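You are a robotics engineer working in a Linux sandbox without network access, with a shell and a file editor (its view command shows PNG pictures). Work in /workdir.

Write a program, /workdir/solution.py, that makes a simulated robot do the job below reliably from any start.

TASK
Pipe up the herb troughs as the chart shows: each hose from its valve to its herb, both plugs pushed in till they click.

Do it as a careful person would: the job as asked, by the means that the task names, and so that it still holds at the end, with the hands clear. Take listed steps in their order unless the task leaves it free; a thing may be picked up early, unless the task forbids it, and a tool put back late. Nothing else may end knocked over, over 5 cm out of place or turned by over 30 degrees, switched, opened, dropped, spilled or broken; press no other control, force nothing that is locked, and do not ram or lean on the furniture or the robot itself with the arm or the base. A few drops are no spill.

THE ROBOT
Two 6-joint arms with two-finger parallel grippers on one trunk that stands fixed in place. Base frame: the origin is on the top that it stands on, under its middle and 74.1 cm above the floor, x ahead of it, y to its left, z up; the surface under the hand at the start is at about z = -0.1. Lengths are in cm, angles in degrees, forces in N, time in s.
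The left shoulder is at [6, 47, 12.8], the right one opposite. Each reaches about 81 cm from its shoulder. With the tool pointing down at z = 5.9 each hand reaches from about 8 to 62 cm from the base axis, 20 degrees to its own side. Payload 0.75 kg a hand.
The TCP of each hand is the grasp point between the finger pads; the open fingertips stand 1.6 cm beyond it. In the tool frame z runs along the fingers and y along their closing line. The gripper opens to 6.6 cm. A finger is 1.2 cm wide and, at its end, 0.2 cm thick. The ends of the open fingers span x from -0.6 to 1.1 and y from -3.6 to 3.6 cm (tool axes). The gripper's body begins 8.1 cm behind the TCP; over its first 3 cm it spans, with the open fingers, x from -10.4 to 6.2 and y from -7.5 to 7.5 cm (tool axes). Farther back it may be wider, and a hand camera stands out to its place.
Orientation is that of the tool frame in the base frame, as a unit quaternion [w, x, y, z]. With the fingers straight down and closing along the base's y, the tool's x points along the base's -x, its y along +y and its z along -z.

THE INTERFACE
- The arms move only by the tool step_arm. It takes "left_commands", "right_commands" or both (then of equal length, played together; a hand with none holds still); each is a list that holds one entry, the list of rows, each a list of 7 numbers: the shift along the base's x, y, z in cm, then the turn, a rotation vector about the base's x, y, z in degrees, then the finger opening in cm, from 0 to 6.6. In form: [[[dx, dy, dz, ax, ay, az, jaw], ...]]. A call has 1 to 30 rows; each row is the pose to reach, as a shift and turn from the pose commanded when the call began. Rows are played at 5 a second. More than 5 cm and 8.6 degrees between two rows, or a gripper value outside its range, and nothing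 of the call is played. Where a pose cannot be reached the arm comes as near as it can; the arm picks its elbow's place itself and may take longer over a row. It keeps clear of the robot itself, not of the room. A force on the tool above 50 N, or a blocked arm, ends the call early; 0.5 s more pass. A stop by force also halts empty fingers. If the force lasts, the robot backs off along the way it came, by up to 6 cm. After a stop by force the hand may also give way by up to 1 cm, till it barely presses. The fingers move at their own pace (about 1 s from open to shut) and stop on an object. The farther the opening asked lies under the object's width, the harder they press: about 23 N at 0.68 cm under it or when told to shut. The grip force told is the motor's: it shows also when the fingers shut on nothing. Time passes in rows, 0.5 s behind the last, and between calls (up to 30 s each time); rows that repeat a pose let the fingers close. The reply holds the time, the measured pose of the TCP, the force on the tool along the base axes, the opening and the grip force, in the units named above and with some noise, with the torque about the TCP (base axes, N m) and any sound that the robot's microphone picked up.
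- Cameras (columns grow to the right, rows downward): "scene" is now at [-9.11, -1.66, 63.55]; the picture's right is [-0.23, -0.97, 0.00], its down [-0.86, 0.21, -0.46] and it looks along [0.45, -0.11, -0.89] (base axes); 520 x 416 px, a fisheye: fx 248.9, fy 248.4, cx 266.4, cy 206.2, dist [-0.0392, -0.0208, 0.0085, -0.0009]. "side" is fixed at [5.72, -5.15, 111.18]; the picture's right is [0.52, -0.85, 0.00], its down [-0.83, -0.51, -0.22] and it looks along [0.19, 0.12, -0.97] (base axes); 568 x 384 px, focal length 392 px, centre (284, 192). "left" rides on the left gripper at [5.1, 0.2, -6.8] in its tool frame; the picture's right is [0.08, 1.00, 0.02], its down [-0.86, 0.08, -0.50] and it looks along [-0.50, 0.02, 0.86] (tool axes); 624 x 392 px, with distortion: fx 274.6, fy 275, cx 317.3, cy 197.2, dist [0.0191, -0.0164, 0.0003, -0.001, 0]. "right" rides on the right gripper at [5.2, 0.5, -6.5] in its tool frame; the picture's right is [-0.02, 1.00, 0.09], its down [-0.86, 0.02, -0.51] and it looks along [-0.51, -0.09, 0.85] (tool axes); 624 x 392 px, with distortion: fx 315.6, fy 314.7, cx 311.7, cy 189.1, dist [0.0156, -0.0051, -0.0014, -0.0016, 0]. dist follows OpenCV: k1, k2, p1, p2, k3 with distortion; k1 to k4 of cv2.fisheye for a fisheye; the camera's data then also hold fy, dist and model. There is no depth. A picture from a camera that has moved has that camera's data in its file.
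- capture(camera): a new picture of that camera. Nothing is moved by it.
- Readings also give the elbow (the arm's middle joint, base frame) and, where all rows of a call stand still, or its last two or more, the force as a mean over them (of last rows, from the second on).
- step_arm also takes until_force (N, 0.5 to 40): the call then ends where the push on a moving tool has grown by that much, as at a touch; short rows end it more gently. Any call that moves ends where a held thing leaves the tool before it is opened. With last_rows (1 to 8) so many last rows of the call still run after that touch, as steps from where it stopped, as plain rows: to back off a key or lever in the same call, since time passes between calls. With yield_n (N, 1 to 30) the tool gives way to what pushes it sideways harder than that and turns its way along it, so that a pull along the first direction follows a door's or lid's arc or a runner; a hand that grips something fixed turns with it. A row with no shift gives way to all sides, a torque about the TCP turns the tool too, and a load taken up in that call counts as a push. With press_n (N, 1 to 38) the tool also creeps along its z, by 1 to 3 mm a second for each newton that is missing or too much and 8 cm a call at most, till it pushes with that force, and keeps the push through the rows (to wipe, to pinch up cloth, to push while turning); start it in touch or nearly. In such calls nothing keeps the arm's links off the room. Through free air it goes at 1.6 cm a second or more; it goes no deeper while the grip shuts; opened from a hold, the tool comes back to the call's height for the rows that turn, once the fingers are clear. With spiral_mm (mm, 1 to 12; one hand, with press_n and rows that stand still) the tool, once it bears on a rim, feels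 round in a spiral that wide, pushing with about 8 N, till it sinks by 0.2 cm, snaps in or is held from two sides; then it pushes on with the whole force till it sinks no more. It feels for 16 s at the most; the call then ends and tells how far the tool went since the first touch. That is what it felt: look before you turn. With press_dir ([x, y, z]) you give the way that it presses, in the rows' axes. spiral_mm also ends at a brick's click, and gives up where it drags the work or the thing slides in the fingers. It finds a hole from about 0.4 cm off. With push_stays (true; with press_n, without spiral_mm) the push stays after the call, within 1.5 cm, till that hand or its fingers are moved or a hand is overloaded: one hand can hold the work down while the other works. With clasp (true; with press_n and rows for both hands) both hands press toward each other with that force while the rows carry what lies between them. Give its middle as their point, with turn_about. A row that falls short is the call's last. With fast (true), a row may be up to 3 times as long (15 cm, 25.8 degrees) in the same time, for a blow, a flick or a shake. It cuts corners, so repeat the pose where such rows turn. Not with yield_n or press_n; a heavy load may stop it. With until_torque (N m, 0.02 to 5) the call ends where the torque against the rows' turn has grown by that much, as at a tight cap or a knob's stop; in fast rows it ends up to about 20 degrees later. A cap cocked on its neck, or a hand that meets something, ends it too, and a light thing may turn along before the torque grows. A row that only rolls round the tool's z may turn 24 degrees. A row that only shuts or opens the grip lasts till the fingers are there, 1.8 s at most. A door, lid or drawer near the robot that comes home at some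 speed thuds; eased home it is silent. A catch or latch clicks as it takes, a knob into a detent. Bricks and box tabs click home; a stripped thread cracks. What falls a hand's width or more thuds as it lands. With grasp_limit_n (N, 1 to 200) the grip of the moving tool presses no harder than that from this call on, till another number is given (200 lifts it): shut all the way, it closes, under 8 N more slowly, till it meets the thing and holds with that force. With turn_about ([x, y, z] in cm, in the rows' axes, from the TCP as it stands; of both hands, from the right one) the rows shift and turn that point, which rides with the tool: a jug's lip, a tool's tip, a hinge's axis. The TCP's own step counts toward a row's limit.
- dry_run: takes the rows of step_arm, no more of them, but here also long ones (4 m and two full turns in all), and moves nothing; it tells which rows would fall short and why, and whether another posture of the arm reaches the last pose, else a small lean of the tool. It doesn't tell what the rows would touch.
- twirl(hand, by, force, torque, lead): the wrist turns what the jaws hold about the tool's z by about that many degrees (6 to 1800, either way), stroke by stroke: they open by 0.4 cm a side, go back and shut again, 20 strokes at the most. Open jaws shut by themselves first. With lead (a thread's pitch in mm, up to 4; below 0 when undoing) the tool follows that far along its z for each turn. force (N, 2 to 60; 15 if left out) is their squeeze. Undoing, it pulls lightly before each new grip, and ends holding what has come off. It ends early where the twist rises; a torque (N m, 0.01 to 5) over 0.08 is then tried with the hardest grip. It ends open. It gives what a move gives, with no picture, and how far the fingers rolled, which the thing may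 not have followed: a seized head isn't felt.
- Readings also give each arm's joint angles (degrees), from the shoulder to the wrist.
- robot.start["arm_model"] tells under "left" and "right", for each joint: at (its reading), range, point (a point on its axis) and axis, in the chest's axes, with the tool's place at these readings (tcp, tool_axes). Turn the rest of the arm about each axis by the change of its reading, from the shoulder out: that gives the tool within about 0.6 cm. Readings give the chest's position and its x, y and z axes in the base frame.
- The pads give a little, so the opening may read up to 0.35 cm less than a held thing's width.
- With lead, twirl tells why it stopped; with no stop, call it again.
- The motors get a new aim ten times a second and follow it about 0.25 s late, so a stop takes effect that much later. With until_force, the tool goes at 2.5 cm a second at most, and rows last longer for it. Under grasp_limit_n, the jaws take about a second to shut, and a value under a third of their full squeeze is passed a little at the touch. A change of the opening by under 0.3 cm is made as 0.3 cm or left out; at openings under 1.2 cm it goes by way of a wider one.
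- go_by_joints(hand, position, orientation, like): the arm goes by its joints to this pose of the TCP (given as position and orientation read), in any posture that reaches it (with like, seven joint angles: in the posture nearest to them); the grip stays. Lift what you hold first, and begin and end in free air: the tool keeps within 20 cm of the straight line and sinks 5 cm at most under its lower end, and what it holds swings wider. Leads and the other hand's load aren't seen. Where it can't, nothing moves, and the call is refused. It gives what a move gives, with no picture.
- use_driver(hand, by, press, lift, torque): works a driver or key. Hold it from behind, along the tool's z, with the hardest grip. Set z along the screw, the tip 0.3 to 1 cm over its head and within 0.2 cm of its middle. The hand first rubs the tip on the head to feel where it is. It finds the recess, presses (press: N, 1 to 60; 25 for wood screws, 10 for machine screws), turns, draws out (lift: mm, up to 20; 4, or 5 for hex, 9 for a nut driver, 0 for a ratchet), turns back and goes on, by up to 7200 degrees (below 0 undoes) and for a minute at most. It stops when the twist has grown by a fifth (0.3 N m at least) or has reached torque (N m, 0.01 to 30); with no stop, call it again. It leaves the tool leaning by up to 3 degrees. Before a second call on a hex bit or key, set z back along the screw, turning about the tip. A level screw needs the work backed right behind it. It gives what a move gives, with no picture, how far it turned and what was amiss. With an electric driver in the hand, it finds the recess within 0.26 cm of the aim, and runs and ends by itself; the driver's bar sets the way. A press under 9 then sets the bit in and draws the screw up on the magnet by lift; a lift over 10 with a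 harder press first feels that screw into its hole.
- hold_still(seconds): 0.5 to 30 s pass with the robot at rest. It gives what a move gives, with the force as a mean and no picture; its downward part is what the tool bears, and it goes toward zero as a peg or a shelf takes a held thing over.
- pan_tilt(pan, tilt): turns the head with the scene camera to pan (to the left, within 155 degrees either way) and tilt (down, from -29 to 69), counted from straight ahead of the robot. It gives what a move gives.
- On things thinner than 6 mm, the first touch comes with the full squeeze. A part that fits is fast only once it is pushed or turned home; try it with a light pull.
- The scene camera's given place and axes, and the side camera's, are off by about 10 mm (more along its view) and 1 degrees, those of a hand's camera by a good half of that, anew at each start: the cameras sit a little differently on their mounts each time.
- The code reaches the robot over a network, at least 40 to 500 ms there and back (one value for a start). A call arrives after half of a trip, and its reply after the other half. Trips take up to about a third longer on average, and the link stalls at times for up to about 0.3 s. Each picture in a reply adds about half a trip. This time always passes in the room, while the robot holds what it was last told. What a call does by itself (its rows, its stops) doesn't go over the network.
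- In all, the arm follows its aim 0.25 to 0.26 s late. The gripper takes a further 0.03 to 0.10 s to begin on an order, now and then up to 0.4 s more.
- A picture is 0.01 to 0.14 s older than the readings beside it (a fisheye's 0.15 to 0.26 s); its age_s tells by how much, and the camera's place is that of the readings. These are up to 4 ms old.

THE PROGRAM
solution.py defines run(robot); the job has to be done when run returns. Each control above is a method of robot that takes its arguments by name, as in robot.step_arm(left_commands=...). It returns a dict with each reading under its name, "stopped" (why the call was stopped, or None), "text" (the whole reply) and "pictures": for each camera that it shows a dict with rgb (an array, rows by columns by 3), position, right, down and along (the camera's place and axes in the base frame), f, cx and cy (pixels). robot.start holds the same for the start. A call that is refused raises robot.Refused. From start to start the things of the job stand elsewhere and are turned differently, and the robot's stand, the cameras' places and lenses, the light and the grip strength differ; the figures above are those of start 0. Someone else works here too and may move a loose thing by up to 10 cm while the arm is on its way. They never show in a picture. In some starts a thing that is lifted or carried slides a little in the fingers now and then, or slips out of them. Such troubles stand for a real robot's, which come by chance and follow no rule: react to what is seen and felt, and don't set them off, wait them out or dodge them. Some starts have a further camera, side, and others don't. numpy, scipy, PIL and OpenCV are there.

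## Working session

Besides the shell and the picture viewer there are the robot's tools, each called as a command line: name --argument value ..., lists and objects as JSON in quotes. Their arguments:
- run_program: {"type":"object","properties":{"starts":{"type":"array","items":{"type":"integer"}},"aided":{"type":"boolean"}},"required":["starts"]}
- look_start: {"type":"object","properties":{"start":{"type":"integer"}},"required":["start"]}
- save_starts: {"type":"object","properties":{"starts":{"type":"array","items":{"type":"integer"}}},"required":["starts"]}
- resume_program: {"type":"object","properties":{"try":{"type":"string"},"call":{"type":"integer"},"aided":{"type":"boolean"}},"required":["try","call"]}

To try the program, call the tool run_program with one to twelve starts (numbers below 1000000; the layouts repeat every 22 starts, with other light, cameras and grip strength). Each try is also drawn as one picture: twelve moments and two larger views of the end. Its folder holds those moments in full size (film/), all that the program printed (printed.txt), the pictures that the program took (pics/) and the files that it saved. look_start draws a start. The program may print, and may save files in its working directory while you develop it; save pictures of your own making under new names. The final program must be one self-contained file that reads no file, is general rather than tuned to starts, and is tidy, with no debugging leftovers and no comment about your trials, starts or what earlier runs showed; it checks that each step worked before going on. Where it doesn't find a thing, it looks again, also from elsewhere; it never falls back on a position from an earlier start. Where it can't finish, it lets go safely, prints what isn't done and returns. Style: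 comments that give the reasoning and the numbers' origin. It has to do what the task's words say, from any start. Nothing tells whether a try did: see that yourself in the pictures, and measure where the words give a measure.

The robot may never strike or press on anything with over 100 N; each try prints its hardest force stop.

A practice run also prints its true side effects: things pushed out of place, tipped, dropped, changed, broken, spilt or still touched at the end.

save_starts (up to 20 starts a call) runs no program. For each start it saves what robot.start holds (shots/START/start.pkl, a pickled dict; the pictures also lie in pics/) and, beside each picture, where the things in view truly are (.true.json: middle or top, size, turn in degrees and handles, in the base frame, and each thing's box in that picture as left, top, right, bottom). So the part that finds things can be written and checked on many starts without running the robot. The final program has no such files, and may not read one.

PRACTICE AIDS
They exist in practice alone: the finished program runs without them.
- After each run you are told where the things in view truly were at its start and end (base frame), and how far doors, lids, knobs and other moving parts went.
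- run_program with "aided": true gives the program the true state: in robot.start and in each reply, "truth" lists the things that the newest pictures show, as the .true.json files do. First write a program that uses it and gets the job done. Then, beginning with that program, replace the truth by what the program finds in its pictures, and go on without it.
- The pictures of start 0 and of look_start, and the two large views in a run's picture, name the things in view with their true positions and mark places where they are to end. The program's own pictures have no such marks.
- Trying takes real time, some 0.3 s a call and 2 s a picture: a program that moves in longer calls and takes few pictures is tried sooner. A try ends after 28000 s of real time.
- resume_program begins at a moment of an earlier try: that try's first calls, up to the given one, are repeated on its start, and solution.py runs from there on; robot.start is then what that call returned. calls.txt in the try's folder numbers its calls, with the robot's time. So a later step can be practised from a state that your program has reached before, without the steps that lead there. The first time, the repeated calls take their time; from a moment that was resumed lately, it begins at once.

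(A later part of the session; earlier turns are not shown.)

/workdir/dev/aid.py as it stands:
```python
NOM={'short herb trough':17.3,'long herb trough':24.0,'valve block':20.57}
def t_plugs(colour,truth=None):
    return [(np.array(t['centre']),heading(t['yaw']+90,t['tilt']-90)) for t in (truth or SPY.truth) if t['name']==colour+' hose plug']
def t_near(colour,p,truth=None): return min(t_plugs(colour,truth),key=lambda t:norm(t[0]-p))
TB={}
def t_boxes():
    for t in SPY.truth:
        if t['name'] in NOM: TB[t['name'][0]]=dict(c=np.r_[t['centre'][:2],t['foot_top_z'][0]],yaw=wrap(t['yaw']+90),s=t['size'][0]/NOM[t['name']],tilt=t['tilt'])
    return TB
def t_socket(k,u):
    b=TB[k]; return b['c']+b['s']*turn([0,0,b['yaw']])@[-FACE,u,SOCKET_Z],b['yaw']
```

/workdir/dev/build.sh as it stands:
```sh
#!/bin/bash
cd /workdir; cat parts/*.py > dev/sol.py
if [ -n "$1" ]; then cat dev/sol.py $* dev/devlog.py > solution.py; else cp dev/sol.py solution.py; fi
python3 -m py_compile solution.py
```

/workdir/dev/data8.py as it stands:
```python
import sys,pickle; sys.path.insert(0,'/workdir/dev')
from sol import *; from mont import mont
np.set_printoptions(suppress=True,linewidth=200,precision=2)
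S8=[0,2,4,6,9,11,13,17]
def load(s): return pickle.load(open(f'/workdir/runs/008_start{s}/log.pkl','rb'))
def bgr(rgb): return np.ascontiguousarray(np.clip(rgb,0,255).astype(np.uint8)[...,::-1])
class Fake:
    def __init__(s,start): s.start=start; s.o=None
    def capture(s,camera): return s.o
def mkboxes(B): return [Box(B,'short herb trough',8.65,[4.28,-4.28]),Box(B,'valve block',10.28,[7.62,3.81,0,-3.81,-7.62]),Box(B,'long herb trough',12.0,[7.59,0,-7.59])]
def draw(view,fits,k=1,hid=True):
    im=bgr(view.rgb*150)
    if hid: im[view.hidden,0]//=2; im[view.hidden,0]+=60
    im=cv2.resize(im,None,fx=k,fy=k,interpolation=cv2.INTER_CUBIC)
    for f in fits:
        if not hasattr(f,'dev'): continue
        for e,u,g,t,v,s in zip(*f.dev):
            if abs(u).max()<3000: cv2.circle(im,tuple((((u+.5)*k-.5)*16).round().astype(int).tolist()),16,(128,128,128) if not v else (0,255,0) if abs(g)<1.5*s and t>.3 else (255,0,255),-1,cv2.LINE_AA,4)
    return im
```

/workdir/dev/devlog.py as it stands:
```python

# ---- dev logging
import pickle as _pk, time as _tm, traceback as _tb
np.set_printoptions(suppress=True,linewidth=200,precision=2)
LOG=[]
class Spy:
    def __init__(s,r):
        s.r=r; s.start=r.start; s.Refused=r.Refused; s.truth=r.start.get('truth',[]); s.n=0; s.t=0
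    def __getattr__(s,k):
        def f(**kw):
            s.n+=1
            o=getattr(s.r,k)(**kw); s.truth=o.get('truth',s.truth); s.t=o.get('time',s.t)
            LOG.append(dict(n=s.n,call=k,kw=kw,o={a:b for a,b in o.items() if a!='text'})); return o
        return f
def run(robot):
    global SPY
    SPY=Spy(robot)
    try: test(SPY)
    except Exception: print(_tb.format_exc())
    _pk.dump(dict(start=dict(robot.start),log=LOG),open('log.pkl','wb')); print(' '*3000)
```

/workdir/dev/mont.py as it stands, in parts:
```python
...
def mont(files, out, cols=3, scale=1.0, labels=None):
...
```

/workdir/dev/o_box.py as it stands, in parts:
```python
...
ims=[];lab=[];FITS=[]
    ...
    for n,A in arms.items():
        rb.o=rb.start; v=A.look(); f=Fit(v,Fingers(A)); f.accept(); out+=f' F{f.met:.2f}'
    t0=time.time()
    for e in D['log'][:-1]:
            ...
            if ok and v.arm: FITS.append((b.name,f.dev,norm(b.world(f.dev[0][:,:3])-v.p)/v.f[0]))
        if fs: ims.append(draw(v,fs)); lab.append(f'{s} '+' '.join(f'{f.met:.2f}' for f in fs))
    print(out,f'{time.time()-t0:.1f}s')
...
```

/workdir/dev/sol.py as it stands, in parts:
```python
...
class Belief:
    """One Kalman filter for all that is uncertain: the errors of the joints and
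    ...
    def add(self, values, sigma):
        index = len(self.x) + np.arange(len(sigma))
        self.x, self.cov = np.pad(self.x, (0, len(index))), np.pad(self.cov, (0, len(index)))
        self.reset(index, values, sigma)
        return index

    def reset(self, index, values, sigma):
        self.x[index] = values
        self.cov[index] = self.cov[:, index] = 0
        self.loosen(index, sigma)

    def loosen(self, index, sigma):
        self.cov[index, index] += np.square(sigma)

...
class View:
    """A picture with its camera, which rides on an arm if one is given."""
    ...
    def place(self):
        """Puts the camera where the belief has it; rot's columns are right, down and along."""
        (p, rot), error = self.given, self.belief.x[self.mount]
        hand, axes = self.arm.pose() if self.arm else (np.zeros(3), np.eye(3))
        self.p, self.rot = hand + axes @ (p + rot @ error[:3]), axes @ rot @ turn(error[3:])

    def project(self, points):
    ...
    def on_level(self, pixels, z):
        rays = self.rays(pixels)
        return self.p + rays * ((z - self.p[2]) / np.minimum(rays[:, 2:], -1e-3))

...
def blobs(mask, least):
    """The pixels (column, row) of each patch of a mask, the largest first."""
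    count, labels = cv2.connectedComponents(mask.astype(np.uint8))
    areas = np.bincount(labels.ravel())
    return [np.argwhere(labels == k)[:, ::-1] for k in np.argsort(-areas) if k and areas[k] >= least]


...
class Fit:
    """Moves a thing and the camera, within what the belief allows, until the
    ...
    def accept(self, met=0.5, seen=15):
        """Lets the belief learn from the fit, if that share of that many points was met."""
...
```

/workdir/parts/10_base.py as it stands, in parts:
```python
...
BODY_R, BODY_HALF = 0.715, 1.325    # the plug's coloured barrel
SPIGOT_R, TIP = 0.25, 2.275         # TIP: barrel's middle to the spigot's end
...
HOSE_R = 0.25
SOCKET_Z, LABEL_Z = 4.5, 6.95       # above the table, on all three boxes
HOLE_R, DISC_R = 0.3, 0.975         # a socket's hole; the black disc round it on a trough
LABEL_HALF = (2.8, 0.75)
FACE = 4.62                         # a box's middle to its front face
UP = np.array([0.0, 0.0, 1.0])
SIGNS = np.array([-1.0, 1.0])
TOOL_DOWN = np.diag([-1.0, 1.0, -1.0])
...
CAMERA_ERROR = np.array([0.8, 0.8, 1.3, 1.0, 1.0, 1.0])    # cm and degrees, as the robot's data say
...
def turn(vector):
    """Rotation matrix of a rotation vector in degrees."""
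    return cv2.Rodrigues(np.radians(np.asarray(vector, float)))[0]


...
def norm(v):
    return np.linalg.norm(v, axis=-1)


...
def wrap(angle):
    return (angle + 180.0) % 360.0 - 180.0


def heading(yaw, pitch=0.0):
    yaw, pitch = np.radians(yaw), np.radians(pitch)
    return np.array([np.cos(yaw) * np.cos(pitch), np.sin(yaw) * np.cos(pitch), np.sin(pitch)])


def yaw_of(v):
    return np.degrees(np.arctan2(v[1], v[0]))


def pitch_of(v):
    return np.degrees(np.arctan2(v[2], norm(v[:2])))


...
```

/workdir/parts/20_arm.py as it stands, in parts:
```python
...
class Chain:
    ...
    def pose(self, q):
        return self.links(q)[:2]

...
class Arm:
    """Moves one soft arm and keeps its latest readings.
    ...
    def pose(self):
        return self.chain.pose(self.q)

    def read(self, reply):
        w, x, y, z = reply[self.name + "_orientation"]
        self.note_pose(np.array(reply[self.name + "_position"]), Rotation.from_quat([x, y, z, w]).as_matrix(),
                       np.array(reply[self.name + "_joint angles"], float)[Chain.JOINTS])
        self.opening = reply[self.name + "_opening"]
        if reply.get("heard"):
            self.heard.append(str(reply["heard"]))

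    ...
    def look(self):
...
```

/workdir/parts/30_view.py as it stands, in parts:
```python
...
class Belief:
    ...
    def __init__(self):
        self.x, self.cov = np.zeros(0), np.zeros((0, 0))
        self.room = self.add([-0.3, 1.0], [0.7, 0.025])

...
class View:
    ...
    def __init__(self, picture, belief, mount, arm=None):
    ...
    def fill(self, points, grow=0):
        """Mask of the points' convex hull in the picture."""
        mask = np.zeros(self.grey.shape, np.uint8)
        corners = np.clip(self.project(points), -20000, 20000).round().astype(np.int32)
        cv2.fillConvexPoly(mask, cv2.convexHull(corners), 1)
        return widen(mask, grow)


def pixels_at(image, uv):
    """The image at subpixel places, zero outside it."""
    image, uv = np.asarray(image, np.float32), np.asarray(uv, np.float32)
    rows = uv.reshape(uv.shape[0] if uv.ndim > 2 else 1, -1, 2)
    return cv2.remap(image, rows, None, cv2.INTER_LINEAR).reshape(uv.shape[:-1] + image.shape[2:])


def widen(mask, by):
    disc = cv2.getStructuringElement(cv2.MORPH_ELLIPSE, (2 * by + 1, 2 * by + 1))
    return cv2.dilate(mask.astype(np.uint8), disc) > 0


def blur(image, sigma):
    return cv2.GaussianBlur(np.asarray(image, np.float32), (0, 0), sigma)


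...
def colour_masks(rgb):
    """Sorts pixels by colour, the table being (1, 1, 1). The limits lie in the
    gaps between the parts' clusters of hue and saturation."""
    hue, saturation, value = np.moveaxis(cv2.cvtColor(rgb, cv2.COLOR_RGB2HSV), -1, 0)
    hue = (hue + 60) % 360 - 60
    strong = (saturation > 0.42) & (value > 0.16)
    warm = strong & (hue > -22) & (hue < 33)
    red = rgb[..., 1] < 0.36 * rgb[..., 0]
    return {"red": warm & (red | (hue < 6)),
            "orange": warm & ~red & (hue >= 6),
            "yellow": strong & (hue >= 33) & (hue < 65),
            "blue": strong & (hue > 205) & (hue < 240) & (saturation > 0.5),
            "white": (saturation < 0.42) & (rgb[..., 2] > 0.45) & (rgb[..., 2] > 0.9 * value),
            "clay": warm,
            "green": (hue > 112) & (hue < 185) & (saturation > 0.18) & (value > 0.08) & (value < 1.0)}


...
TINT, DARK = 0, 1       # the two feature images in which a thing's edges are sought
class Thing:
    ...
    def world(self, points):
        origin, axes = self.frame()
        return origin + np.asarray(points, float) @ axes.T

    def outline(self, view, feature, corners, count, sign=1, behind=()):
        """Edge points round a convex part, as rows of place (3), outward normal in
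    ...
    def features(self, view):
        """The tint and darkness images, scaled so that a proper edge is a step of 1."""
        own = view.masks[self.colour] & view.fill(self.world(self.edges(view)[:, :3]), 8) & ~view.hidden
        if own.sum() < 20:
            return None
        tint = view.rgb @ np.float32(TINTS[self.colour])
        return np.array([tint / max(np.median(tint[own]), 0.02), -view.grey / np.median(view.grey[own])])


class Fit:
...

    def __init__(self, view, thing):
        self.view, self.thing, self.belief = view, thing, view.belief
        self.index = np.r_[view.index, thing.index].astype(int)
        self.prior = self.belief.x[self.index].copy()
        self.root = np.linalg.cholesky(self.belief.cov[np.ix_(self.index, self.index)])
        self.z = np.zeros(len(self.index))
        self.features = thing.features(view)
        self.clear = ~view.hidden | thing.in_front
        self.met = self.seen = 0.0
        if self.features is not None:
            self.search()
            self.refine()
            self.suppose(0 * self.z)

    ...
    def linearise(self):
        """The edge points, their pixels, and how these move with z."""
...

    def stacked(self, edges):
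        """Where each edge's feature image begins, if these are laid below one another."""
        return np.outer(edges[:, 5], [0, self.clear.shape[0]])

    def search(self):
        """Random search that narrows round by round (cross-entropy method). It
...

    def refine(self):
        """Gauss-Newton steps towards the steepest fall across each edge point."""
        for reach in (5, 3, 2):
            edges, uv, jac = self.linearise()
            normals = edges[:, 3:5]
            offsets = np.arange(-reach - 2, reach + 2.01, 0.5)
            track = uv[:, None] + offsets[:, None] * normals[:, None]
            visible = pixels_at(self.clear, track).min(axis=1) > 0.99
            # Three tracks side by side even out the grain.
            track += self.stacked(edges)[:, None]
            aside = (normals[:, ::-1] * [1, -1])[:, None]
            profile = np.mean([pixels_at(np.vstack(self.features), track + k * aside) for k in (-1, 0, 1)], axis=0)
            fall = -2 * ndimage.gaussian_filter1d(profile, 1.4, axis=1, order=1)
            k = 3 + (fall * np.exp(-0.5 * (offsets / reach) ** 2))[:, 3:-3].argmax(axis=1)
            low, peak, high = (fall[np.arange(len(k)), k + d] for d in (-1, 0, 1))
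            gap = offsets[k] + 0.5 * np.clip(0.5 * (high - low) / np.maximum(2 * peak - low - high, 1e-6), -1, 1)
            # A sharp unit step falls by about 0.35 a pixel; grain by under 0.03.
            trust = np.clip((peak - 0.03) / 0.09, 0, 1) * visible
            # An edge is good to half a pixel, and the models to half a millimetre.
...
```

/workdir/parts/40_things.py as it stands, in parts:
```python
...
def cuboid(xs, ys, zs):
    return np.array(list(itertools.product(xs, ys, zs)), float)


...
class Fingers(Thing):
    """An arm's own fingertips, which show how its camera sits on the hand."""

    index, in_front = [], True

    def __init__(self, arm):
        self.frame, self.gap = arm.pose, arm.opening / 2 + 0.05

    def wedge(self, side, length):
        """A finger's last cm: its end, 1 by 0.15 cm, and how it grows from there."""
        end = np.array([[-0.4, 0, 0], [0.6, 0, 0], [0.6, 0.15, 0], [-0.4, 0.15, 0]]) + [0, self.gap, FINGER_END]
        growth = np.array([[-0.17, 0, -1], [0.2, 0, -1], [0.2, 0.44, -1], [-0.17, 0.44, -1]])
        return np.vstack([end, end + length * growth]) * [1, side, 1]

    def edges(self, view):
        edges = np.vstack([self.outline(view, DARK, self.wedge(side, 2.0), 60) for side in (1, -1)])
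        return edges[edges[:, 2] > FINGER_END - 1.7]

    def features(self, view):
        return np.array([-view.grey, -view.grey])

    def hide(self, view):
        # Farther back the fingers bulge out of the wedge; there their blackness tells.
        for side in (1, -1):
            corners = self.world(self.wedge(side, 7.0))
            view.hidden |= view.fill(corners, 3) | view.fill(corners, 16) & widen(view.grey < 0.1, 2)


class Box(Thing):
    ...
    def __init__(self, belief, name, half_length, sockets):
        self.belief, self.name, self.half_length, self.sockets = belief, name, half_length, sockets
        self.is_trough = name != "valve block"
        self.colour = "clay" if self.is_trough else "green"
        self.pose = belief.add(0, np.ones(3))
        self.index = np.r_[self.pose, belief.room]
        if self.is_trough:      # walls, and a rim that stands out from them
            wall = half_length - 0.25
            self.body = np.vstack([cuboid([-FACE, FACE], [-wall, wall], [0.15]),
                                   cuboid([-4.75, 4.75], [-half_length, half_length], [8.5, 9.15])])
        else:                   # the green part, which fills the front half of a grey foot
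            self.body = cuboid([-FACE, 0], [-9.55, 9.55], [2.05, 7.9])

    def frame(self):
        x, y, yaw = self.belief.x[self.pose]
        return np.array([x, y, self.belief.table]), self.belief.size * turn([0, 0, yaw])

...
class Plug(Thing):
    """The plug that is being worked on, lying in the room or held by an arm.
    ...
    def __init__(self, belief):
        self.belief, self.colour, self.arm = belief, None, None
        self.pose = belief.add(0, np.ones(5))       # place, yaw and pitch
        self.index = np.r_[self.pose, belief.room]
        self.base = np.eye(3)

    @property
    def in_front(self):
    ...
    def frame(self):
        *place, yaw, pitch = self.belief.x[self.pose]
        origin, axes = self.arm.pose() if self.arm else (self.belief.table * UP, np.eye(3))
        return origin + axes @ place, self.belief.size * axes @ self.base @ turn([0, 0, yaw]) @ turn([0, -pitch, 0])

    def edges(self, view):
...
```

View /workdir/view/a.png

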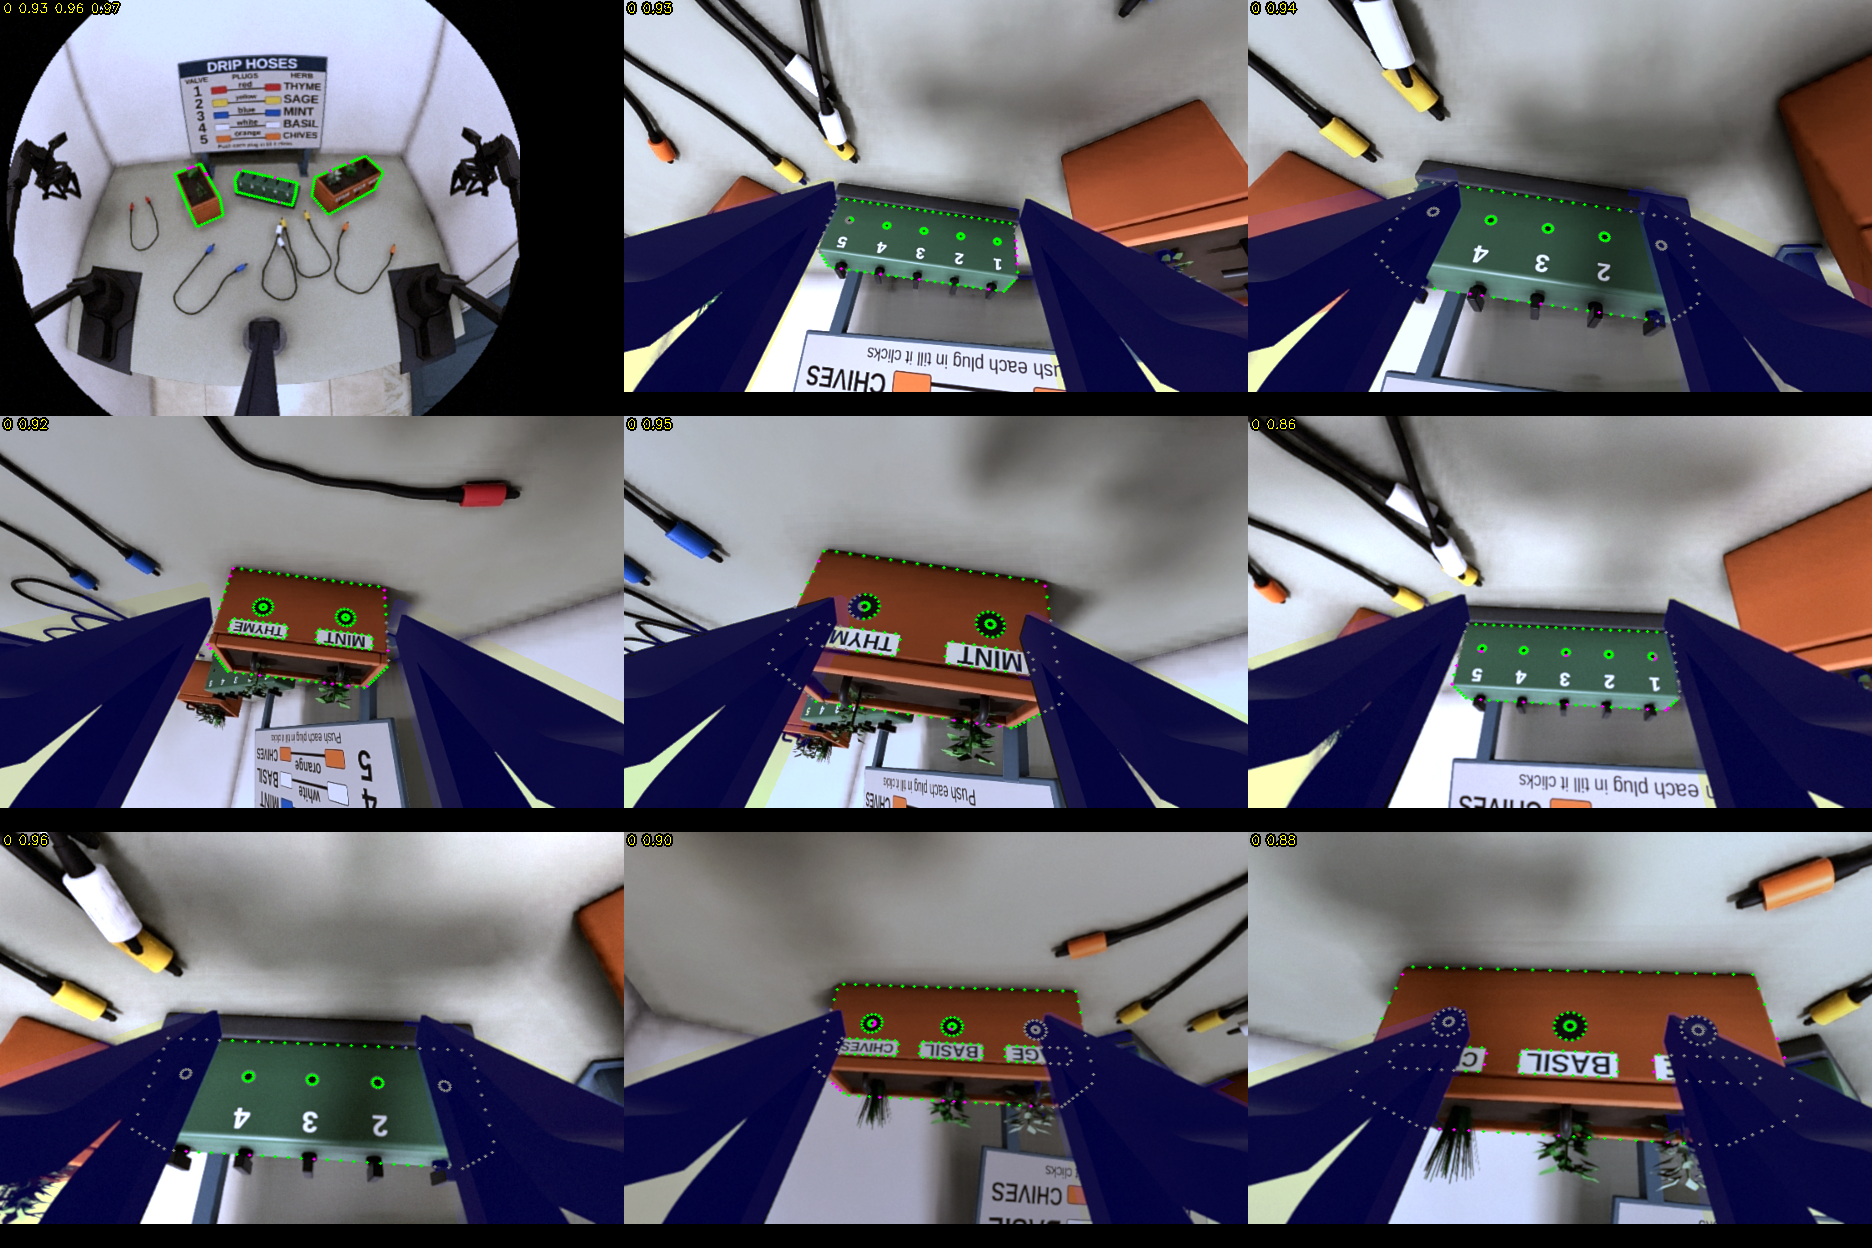

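```bash
cd /workdir && python3 - <<'E'
s=open('parts/30_view.py').read()
a=s.index('    def stacked(self'); b=s.index('    def refine(self')
s=s[:a]+'''    def search(self, rng):
        """Random search that narrows round by round (cross-entropy method). It
        scores poses on colour edges that are smeared as wide as the poses scatter."""
        down, across = np.gradient(blur(self.features[TINT], 1.0)) * self.clear
        slopes = np.clip(np.dstack([across, down, -across, -down]) - 0.04, 0, 0.25)
        ways, scatter = None, 2.0 * np.eye(6)
        for _ in range(16):
            edges, uv, jac = self.linearise()
            used = (edges[:, 5] == TINT) & (abs(uv / self.view.centre - 1) < 1.1).all(axis=1)
            if used.sum() < 8:
                return
            edges, uv, jac = edges[used], uv[used], jac[used]
            if ways is None:    # a rigid thing's picture can change in six ways only
                ways = np.linalg.svd(jac.reshape(-1, len(self.z)), full_matrices=False)[2][:6]
            trials = rng.multivariate_normal(np.zeros(6), scatter, 1500)
            shifts = np.moveaxis(jac @ ways.T @ trials.T, -1, 0)
            spread = np.median(norm(shifts[:100]))
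            if spread < 1.5:
                return
            width = 1 + 2 * int(np.clip(0.35 * spread, 1, 25))
            smeared = width * cv2.blur(cv2.blur(slopes, (width, width)), (width, width))
            facing = np.maximum(np.c_[-edges[:, 3:5], edges[:, 3:5]], 0)
            hits = np.einsum("tnk,nk->tn", pixels_at(smeared, uv + shifts), facing)
            score = np.minimum(hits, 0.7).mean(axis=1) - 0.001 * norm(self.z + trials @ ways) ** 2
            best = trials[np.argsort(-score)[:50]]
            self.z += best[:20].mean(axis=0) @ ways
            scatter = 1.3 * np.cov(best.T)

'''+s[b:]
s=s.replace("track += self.stacked(edges)[:, None]","track[..., 1] += edges[:, 5:] * len(self.clear)     # the feature images lie below one another")
s=s.replace("""            # Three tracks side by side even out the grain.
            track[..., 1] += edges[:, 5:] * len(self.clear)     # the feature images lie below one another
""","""            track[..., 1] += edges[:, 5:] * len(self.clear)     # the feature images lie below one another
            # Three tracks side by side even out the grain.
""")
s=s.replace("def __init__(self, view, thing):","def __init__(self, view, thing, seed=0):").replace("self.search()","self.search(np.random.default_rng(seed))")
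s=s.replace("""        own = view.masks[self.colour] & view.fill(self.world(self.edges(view)[:, :3]), 8) & ~view.hidden
        if own.sum() < 20:
""","""        own = view.masks[self.colour] & (~view.hidden | self.in_front)
        expected = own & view.fill(self.world(self.edges(view)[:, :3]))
        own = expected if expected.sum() > 60 else own
        if own.sum() < 20:
""")
open('parts/30_view.py','w').write(s)
s=open('parts/40_things.py').read()
s=s.replace("self.outline(view, DARK, self.wedge(side, 2.0), 60)","self.outline(view, TINT, self.wedge(side, 2.0), 60)")
open('parts/40_things.py','w').write(s)
s=open('dev/o_box.py').read()
s=s.replace("if fs: ims","if fs and min(f.met for f in fs)<.8: ims").replace("out+=f' F{f.met:.2f}'","out+=f' F{f.met:.2f}'\n        if f.met<.8: ims.append(draw(v,[f])); lab.append(str(s))")
open('dev/o_box.py','w').write(s)
E
dev/build.sh; python3 dev/o_box.py 0
```

```text
0: F0.16 F0.51 ss0.93/1.1 sv0.96/0.8 sl0.97/1.4 lv0.93/2.6 lv0.51/1.7 ls0.94/3.4 ls0.94/1.2 rv0.87/1.9 rv0.53/2.3 rl0.89/3.1 rl0.88/1.5 0.7s
   size 0.968/0.983 z 0.41/-0.10 [-0.37 -0.43  1.05] [-0.04  0.21  1.  ] [0.52 0.46 0.29]
2: F1.00 F1.00 ss0.96/1.5 sv1.00/1.6 sl0.90/0.3 lv0.85/1.6 lv0.95/1.5 ls0.91/3.4 ls0.92/1.6 rv0.94/1.8 rv0.88/1.7 rl0.83/2.9 rl0.87/2.0 0.7s
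   size 1.027/1.017 z -0.51/-0.70 [0.88 0.1  0.22] [ 0.6  -0.07 -0.38] [ 0.67 -0.19 -0.25]
4: F0.29 F0.97 ss0.96/1.1 sv0.96/0.7 sl0.93/0.9 lv0.77/1.6 lv0.90/1.3 ls0.91/3.6 ls0.91/0.9 rv0.80/2.1 rv0.84/1.8 rl0.89/2.5 rl0.83/0.8 0.7s
   size 1.009/1.000 z -0.41/-0.60 [ 0.47 -0.52 -1.24] [-0.21 -0.64 -1.3 ] [-0.56 -0.75 -1.13]
6: F0.93 F0.93 ss0.90/2.1 sv1.00/0.9 sl0.93/0.5 lv0.74/2.1 lv0.86/1.2 ls0.86/1.8 ls0.90/1.0 rv0.00/0.0 rv0.00/0.0 rl0.00/0.0 rl0.00/0.0 0.5s
   size 1.018/1.017 z -0.50/-0.70 [-0.49  0.66 -0.46] [-0.34  0.62  1.1 ] [-0.17  0.97  0.84]
9: F0.96 F0.81 ss0.96/1.7 sv0.99/0.8 sl0.96/0.6 lv0.96/1.4 lv0.91/1.3 ls0.95/2.7 ls0.88/0.6 rv0.90/1.7 rv0.87/1.2 rl0.88/2.6 rl0.92/2.3 0.7s
   size 0.971/0.971 z -0.47/-0.80 [ 0.46 -0.14 -1.01] [ 0.28 -0.09  0.18] [ 0.42 -0.09  0.  ]
11: F0.43 F0.99 ss0.94/2.2 sv1.00/0.5 sl0.99/1.0 lv0.91/1.3 lv0.89/1.9 ls0.91/2.6 ls0.91/1.0 rv0.89/2.4 rv0.91/1.5 rl0.84/2.7 rl0.91/1.2 0.7s
   size 1.028/1.025 z -0.61/-0.80 [ 0.56 -0.41 -0.24] [-0.05 -0.3  -0.5 ] [-0.29 -0.36  0.13]
13: F0.94 F0.84 ss0.91/1.8 sv0.99/1.0 sl1.00/0.8 lv0.85/2.2 lv0.86/1.5 ls0.91/1.6 ls0.93/0.9 rv0.00/0.0 rv0.00/0.0 rl0.93/1.2 rl0.96/0.9 0.7s
   size 0.992/0.992 z -0.33/-0.70 [ 0.68 -0.11 -1.06] [ 0.34 -0.19 -0.67] [-0.07 -0.13 -0.43]
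17: F1.00 F0.94 ss0.93/1.1 sv0.94/1.8 sl0.93/0.8 lv0.89/1.3 lv0.93/0.9 ls0.87/3.0 ls0.95/1.8 rv0.00/0.0 rv0.00/0.0 rl0.69/1.8 rl0.73/1.1 0.6s
   size 0.975/0.979 z -0.08/-0.20 [ 0.22 -0.12 -0.55] [-0.26  0.13 -1.53] [-0.53  0.49 -1.1 ]
```

View /workdir/view/a.png

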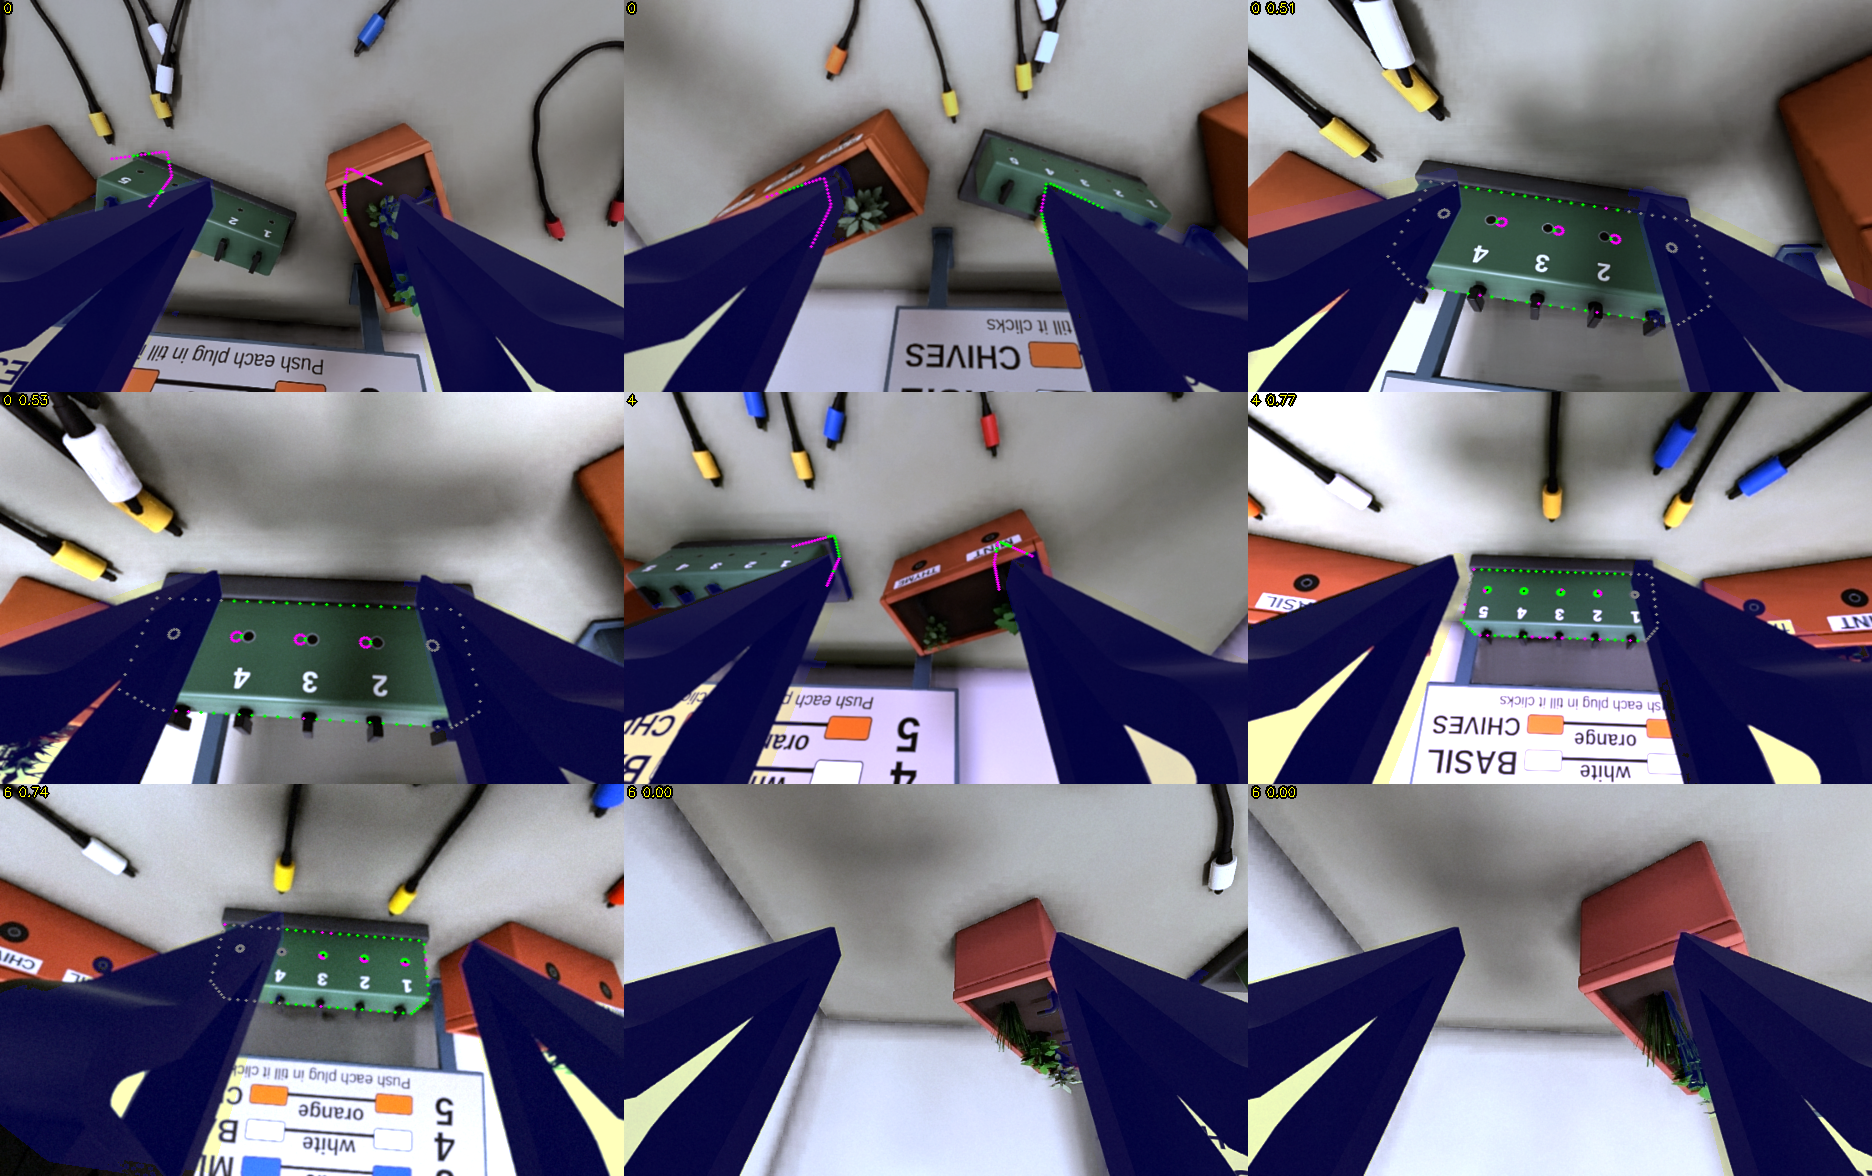

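```bash
cd /workdir && python3 - <<'E'
s=open('parts/30_view.py').read()
a=s.index('    def search(self'); b=s.index('    def refine(self')
s=s[:a]+'''    def search(self, rng):
        """Random search that narrows round by round (cross-entropy method). It
        scores poses on edge maps that are smeared as wide as the poses scatter."""
        near = self.clear & widen(self.view.masks[self.thing.colour], 7)
        slopes = [np.dstack(np.gradient(blur(image, 1.0))[::-1] * near) for image in self.features]
        slopes = [np.clip(np.dstack([-slope, slope]) - 0.04, 0, 0.25) for slope in slopes]
        ways, scatter = None, 2.0 * np.eye(6)
        for _ in range(16):
            edges, uv, jac = self.linearise()
            inside = (abs(uv / self.view.centre - 1) < 1.1).all(axis=1)
            if inside.sum() < 8:
                return
            edges, uv, jac = edges[inside], uv[inside], jac[inside]
            if ways is None:    # a rigid thing's picture can change in six ways only
                ways = np.linalg.svd(jac.reshape(-1, len(self.z)), full_matrices=False)[2][:6]
            trials = rng.multivariate_normal(np.zeros(6), scatter, 1500)
            shifts = np.moveaxis(jac @ ways.T @ trials.T, -1, 0)
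            spread = np.median(norm(shifts[:100]))
            if spread < 1.5:
                return
            width = 1 + 2 * int(np.clip(0.35 * spread, 1, 25))
            facing = np.maximum(np.c_[edges[:, 3:5], -edges[:, 3:5]], 0)
            score = -0.1 * norm(self.z + trials @ ways) ** 2
            for feature in np.unique(edges[:, 5]).astype(int):
                own = edges[:, 5] == feature
                smeared = width * cv2.blur(cv2.blur(slopes[feature], (width, width)), (width, width))
                hits = np.einsum("tnk,nk->tn", pixels_at(smeared, (uv + shifts)[:, own]), facing[own])
                score += np.minimum(hits, 0.7).sum(axis=1)
            best = trials[np.argsort(-score)[:50]]
            self.z += best[:20].mean(axis=0) @ ways
            scatter = 1.3 * np.cov(best.T)

'''+s[b:]
s=s.replace('''            "clay": warm,''','''            "clay": warm,
            "black": value < 0.25,''')
open('parts/30_view.py','w').write(s)
E
dev/build.sh; python3 dev/o_box.py 0 | grep F; python3 - <<'E'
import pickle,numpy as np,collections
F=pickle.load(open('dev/fits.pkl','rb')); G=collections.defaultdict(list)
for name,(E,uv,gap,tr,vis,sl),k in F:
    for e,g,t,v,kk in zip(E,gap,tr,vis,k):
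        if not(v and t>.5): continue
        x,y,z=e[:3]; side='u' if e[4]>.7 else 'd' if e[4]<-.7 else 's'
        if name[0]=='v': key='hole'+side if e[5]==1 else 'bottom' if z<2.06 and x<-4.6 else 'topback' if z>7.89 and x>-.01 else 'topside' if z>7.89 else 'vert' if x<-4.6 else 'o'
        else:
            L=8.65 if name[0]=='s' else 12
            key='hole'+side if e[5]==1 else ('disc' if z<5.8 else 'label')+side if abs(y)<L-.5 and 1<z<8 else 'bottom' if z<.16 and x<-4.6 else 'topback' if z>9.1 and x>4.7 else 'topside' if z>9.1 else 'vertlo' if z<3 else 'verthi'
        G[name[0]+' '+key].append(g*kk)
for k in sorted(G): print(k,len(G[k]),'%.3f %.3f'%(np.median(G[k]),np.std(G[k])),end=' | ')
E
```

```text
l bottom 251 -0.016 0.028 | l discd 101 -0.010 0.042 | l discs 149 -0.011 0.046 | l discu 107 -0.019 0.032 | l holed 75 -0.047 0.080 | l holes 95 -0.054 0.052 | l holeu 76 -0.074 0.150 | l labeld 193 0.006 0.022 | l labels 86 0.023 0.053 | l labelu 204 0.014 0.032 | l topback 140 -0.051 0.089 | l topside 63 -0.096 0.077 | l verthi 50 -0.056 0.074 | l vertlo 52 0.075 0.058 | s bottom 244 -0.009 0.026 | s discd 129 -0.012 0.030 | s discs 169 -0.006 0.038 | s discu 138 -0.013 0.029 | s holed 87 -0.046 0.034 | s holes 167 -0.055 0.045 | s holeu 75 -0.073 0.034 | s labeld 223 -0.008 0.022 | s labels 99 0.016 0.047 | s labelu 222 0.028 0.020 | s topback 240 -0.017 0.076 | s topside 194 -0.057 0.031 | s verthi 62 -0.021 0.058 | s vertlo 72 0.098 0.052 | v bottom 481 0.010 0.038 | v holed 257 -0.014 0.026 | v holes 411 -0.027 0.042 | v holeu 274 -0.043 0.035 | v topback 433 0.032 0.067 | v topside 109 -0.008 0.058 | v vert 87 -0.044 0.067 | Traceback (most recent call last):
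  File "/workdir/dev/o_box.py", line 10, in <module>
    rb.o=rb.start; v=A.look(); f=Fit(v,Fingers(A)); f.accept(); out+=f' F{f.met:.2f}'
                                 ~~~^^^^^^^^^^^^^^
  File "/workdir/dev/sol.py", line 512, in __init__
    self.search(np.random.default_rng(seed))
    ~~~~~~~~~~~^^^^^^^^^^^^^^^^^^^^^^^^^^^^^
  File "/workdir/dev/sol.py", line 535, in search
    near = self.clear & widen(self.view.masks[self.thing.colour], 7)
                                              ^^^^^^^^^^^^^^^^^
AttributeError: 'Fingers' object has no attribute 'colour'
```

```bash
cd /workdir && python3 - <<'E'
s=open('parts/40_things.py').read()
s=s.replace("index, in_front = [], True",'colour, index, in_front = "black", [], True')
s=s.replace("""            wall = half_length - 0.25
            self.body = np.vstack([cuboid([-FACE, FACE], [-wall, wall], [0.15]),
                                   cuboid([-4.75, 4.75], [-half_length, half_length], [8.5, 9.15])])""",
"""            self.body = np.vstack([cuboid(FACE * SIGNS, (half_length - 0.15) * SIGNS, [0.26]),
                                   cuboid(4.7 * SIGNS, (half_length - 0.08) * SIGNS, [9.25])])""")
s=s.replace("cuboid([-FACE, 0], [-9.55, 9.55], [2.05, 7.9])","cuboid([-FACE, 0], 9.52 * SIGNS, [2.14, 8.03])")
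s=s.replace("""        self.base = np.eye(3)

""","""
    def lay(self, colour, place, yaw):
        \"\"\"Starts from a rough sighting. The plug may rest on a hose or another plug.\"\"\"
        self.colour, self.arm = colour, None
        self.belief.reset(self.pose, [*place[:2], BODY_R, yaw, 0], [0.6, 0.6, 0.35, 10, 6])

    def take(self, arm):
        \"\"\"From now on the plug rides with the hand, whose pads have centred and squared it.\"\"\"
        (place, axes), (p, rot) = self.frame(), arm.pose()
        x, _, z = (place - p) @ rot
        way = axes[:, 0] @ rot @ TOOL_DOWN
        self.arm = arm
        self.belief.reset(self.pose, [x, 0, z, 180 * (way[0] < 0), pitch_of(way)], [0.2, 0.07, 0.2, 1.0, 4])

    def hide(self, view):
        for part in (self.BARREL, self.SPIGOT, self.SLEEVE, self.HOSE):
            view.hidden |= view.fill(self.world(part), 2)

""")
s=s.replace("""        origin, axes = self.arm.pose() if self.arm else (self.belief.table * UP, np.eye(3))
        return origin + axes @ place, self.belief.size * axes @ self.base @ turn([0, 0, yaw]) @ turn([0, -pitch, 0])
""","""        axes = self.belief.size * turn([0, 0, yaw]) @ turn([0, -pitch, 0])
        if self.arm is None:
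            return place + self.belief.table * UP, axes
        p, rot = self.arm.pose()
        return p + rot @ place, rot @ TOOL_DOWN @ axes
""")
open('parts/40_things.py','w').write(s)
s=open('parts/10_base.py').read()
s=s.replace("SOCKET_Z, LABEL_Z = 4.5, 6.95 ","SOCKET_Z, LABEL_Z = 4.6, 7.05 ").replace("HOLE_R, DISC_R = 0.3, 0.975 ","HOLE_R, DISC_R = 0.26, 0.985")
open('parts/10_base.py','w').write(s)
E
cat > dev/o_ins.py <<'E'
import sys,time,glob; sys.path.insert(0,'dev')
from data8 import *
exec(open('dev/aid.py').read())
class SPY: truth=[]
ims=[];lab=[]
for fn in sys.argv[1:]:
    D=pickle.load(open(f'runs/{fn}/log.pkl','rb')); rb=Fake(D['start']); B=Belief(); TB.clear(); T0={}
    for e in D['log']:
        for t in e['o'].get('truth',[]): T0.setdefault(t['name'],t)
    arms={n:Arm(rb,n,B) for n in('left','right')}; boxes=[b for b in mkboxes(B) if b.name in T0]; sm=B.add(0,CAMERA_ERROR); P=Plug(B); first=True
    for b in boxes: t=T0[b.name]; B.reset(b.pose,np.r_[t['centre'][:2],wrap(t['yaw']+90)],[2,2,10])
    print(fn); fing=set(); out=''
    for e in D['log']:
        o=e['o']; SPY.truth=o.get('truth',SPY.truth); t_boxes()
        if e['call']!='capture':
            for A in arms.values(): A.read(o)
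            continue
        n=e['kw']['camera']
        if n=='scene':
            if first:
                v=View(o['pictures'][n],B,sm); first=False
                for b in boxes: Fit(v,b).accept()
            continue
        A=arms[n]; rb.o=o; v=A.look(); p,R=A.pose()
        t=min([t for t in SPY.truth if t['name'].endswith('hose plug')],key=lambda t:norm(t['centre']-p+(3 if A.opening>2 else 1)*UP)); col=t['name'].split()[0]; c=np.array(t['centre']); d=heading(t['yaw']+90,t['tilt']-90)
        if A.opening>2:
            print(out); out=''; k=0
            if n not in fing: f=Fit(v,Fingers(A)); out+=f'F{f.met:.2f} '; f.accept(.7) and fing.add(n); v=A.look()
            bl=[b.mean(0) for b in blobs(v.masks[col]&(col!='white' or v.rgb[...,2]>1.1),100)]; u=min(bl,key=lambda u:norm(u-v.project(c)))
            P.lay(col,v.on_level([u],B.table+BODY_R)[0],yaw_of(d)+5); f=Fit(v,P); f.accept(); out+=f'{n[0]} {col} lying {f.met:.2f} {B.x[P.pose][[2,4]]}'; ims.append(draw(v,[f],2,0)[100:420,460:780]); lab.append(f'{f.met:.2f}')
            continue
        k+=1
        if P.arm is None:
            P.arm=A; B.reset(P.pose,[-.8,0,.8,0,-35],[.3,.07,.3,1,4])
        else: B.loosen(P.pose,[.05,.01,.05,.3,1.5])
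        f=Fit(v,P); f.accept(.3); P.hide(v); fs=[f]
        tip=c+d*TIP*TB['v']['s']; S,b,u=min([(t_socket(b.name[0],u)[0]+.1*UP,b,u) for b in boxes if b.name[0] in TB for u in b.sockets],key=lambda x:norm(x[0]-tip))
        if k==1: out+=f' held {f.met:.2f} {B.x[P.pose]}\n   '; ims.append(draw(v,[f],2,0)[180:500,440:760]); lab.append(f'{f.met:.2f}')
        if norm(S-tip)<9:
            te=(tip-S)@turn([0,0,TB[b.name[0]]['yaw']]); B.loosen(b.pose,[.1,.1,.5] if te[0]>-.1 else [.02,.02,.1])
            g=Fit(v,b); g.accept(.4); me=(P.world([TIP,0,0])-b.world([-FACE,u,SOCKET_Z]))@b.frame()[1]
            if k in(2,4,8,9,13): out+=f' {te[0]:.1f}:{f.met:.1f}/{g.met:.1f}/{g.seen}{me-te}{pitch_of(P.frame()[1][:,0])-pitch_of(d):.0f}'
            if k==8: ims.append(draw(v,[f,g],2,0)[180:500,440:760]); lab.append(f'{f.met:.2f}')
    print(out)
mont(ims[:24],'view/a.png',6,1,lab)
E
dev/build.sh; python3 dev/o_box.py 0 | grep F; python3 dev/o_ins.py 019_start90 018_start46 019_start24
```

```text
0: F0.40 F0.53 ss0.91/1.1 sv0.96/0.8 sl0.96/1.5 lv0.92/2.6 lv0.94/1.6 ls0.98/2.4 ls0.97/1.2 rv0.96/1.9 rv0.94/1.7 rl0.97/1.9 rl0.88/0.9 0.9s
2: F0.99 F1.00 ss0.96/1.4 sv1.00/1.6 sl0.87/0.2 lv0.93/1.7 lv0.95/1.4 ls0.97/2.8 ls0.98/1.8 rv0.96/1.7 rv0.89/1.3 rl0.92/3.0 rl0.88/1.3 0.8s
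4: F0.39 F0.97 ss0.96/1.1 sv0.96/0.6 sl0.93/0.9 lv0.89/1.6 lv0.97/1.2 ls0.99/3.2 ls0.97/0.8 rv0.29/2.5 rv0.86/2.7 rl0.96/2.1 rl0.91/0.8 0.9s
6: F0.93 F0.93 ss0.93/2.1 sv1.00/0.9 sl0.91/0.4 lv0.25/2.0 lv0.27/4.5 ls0.93/1.4 ls0.95/1.0 rv0.00/0.0 rv0.00/0.0 rl0.00/0.0 rl0.00/0.0 0.7s
9: F0.96 F0.81 ss0.96/1.7 sv0.99/0.8 sl0.94/0.7 lv0.95/1.2 lv0.87/1.0 ls0.99/2.1 ls0.91/0.4 rv0.98/1.7 rv0.94/1.3 rl0.95/2.1 rl0.93/1.8 0.9s
11: F0.43 F0.99 ss0.94/2.2 sv0.99/0.6 sl0.99/1.1 lv0.93/1.2 lv0.93/1.6 ls0.98/2.0 ls0.97/1.1 rv0.94/2.4 rv0.86/1.3 rl0.95/2.2 rl0.95/1.0 1.0s
13: F0.94 F0.84 ss0.91/1.8 sv0.99/1.1 sl1.00/0.8 lv0.87/2.0 lv0.84/1.3 ls0.99/1.3 ls0.97/0.7 rv0.00/0.0 rv0.00/0.0 rl0.96/1.3 rl1.00/0.4 0.8s
17: F1.00 F0.94 ss0.93/1.1 sv0.94/1.8 sl0.93/0.8 lv0.93/1.2 lv0.94/0.8 ls0.98/2.3 ls0.96/1.5 rv0.00/0.0 rv0.00/0.0 rl0.76/1.6 rl0.80/1.1 0.7s
019_start90
Traceback (most recent call last):
  File "/workdir/dev/o_ins.py", line 37, in <module>
    tip=c+d*TIP*TB['v']['s']; S,b,u=min([(t_socket(b.name[0],u)[0]+.1*UP,b,u) for b in boxes if b.name[0] in TB for u in b.sockets],key=lambda x:norm(x[0]-tip))
                ~~^^^^^
KeyError: 'v'
```

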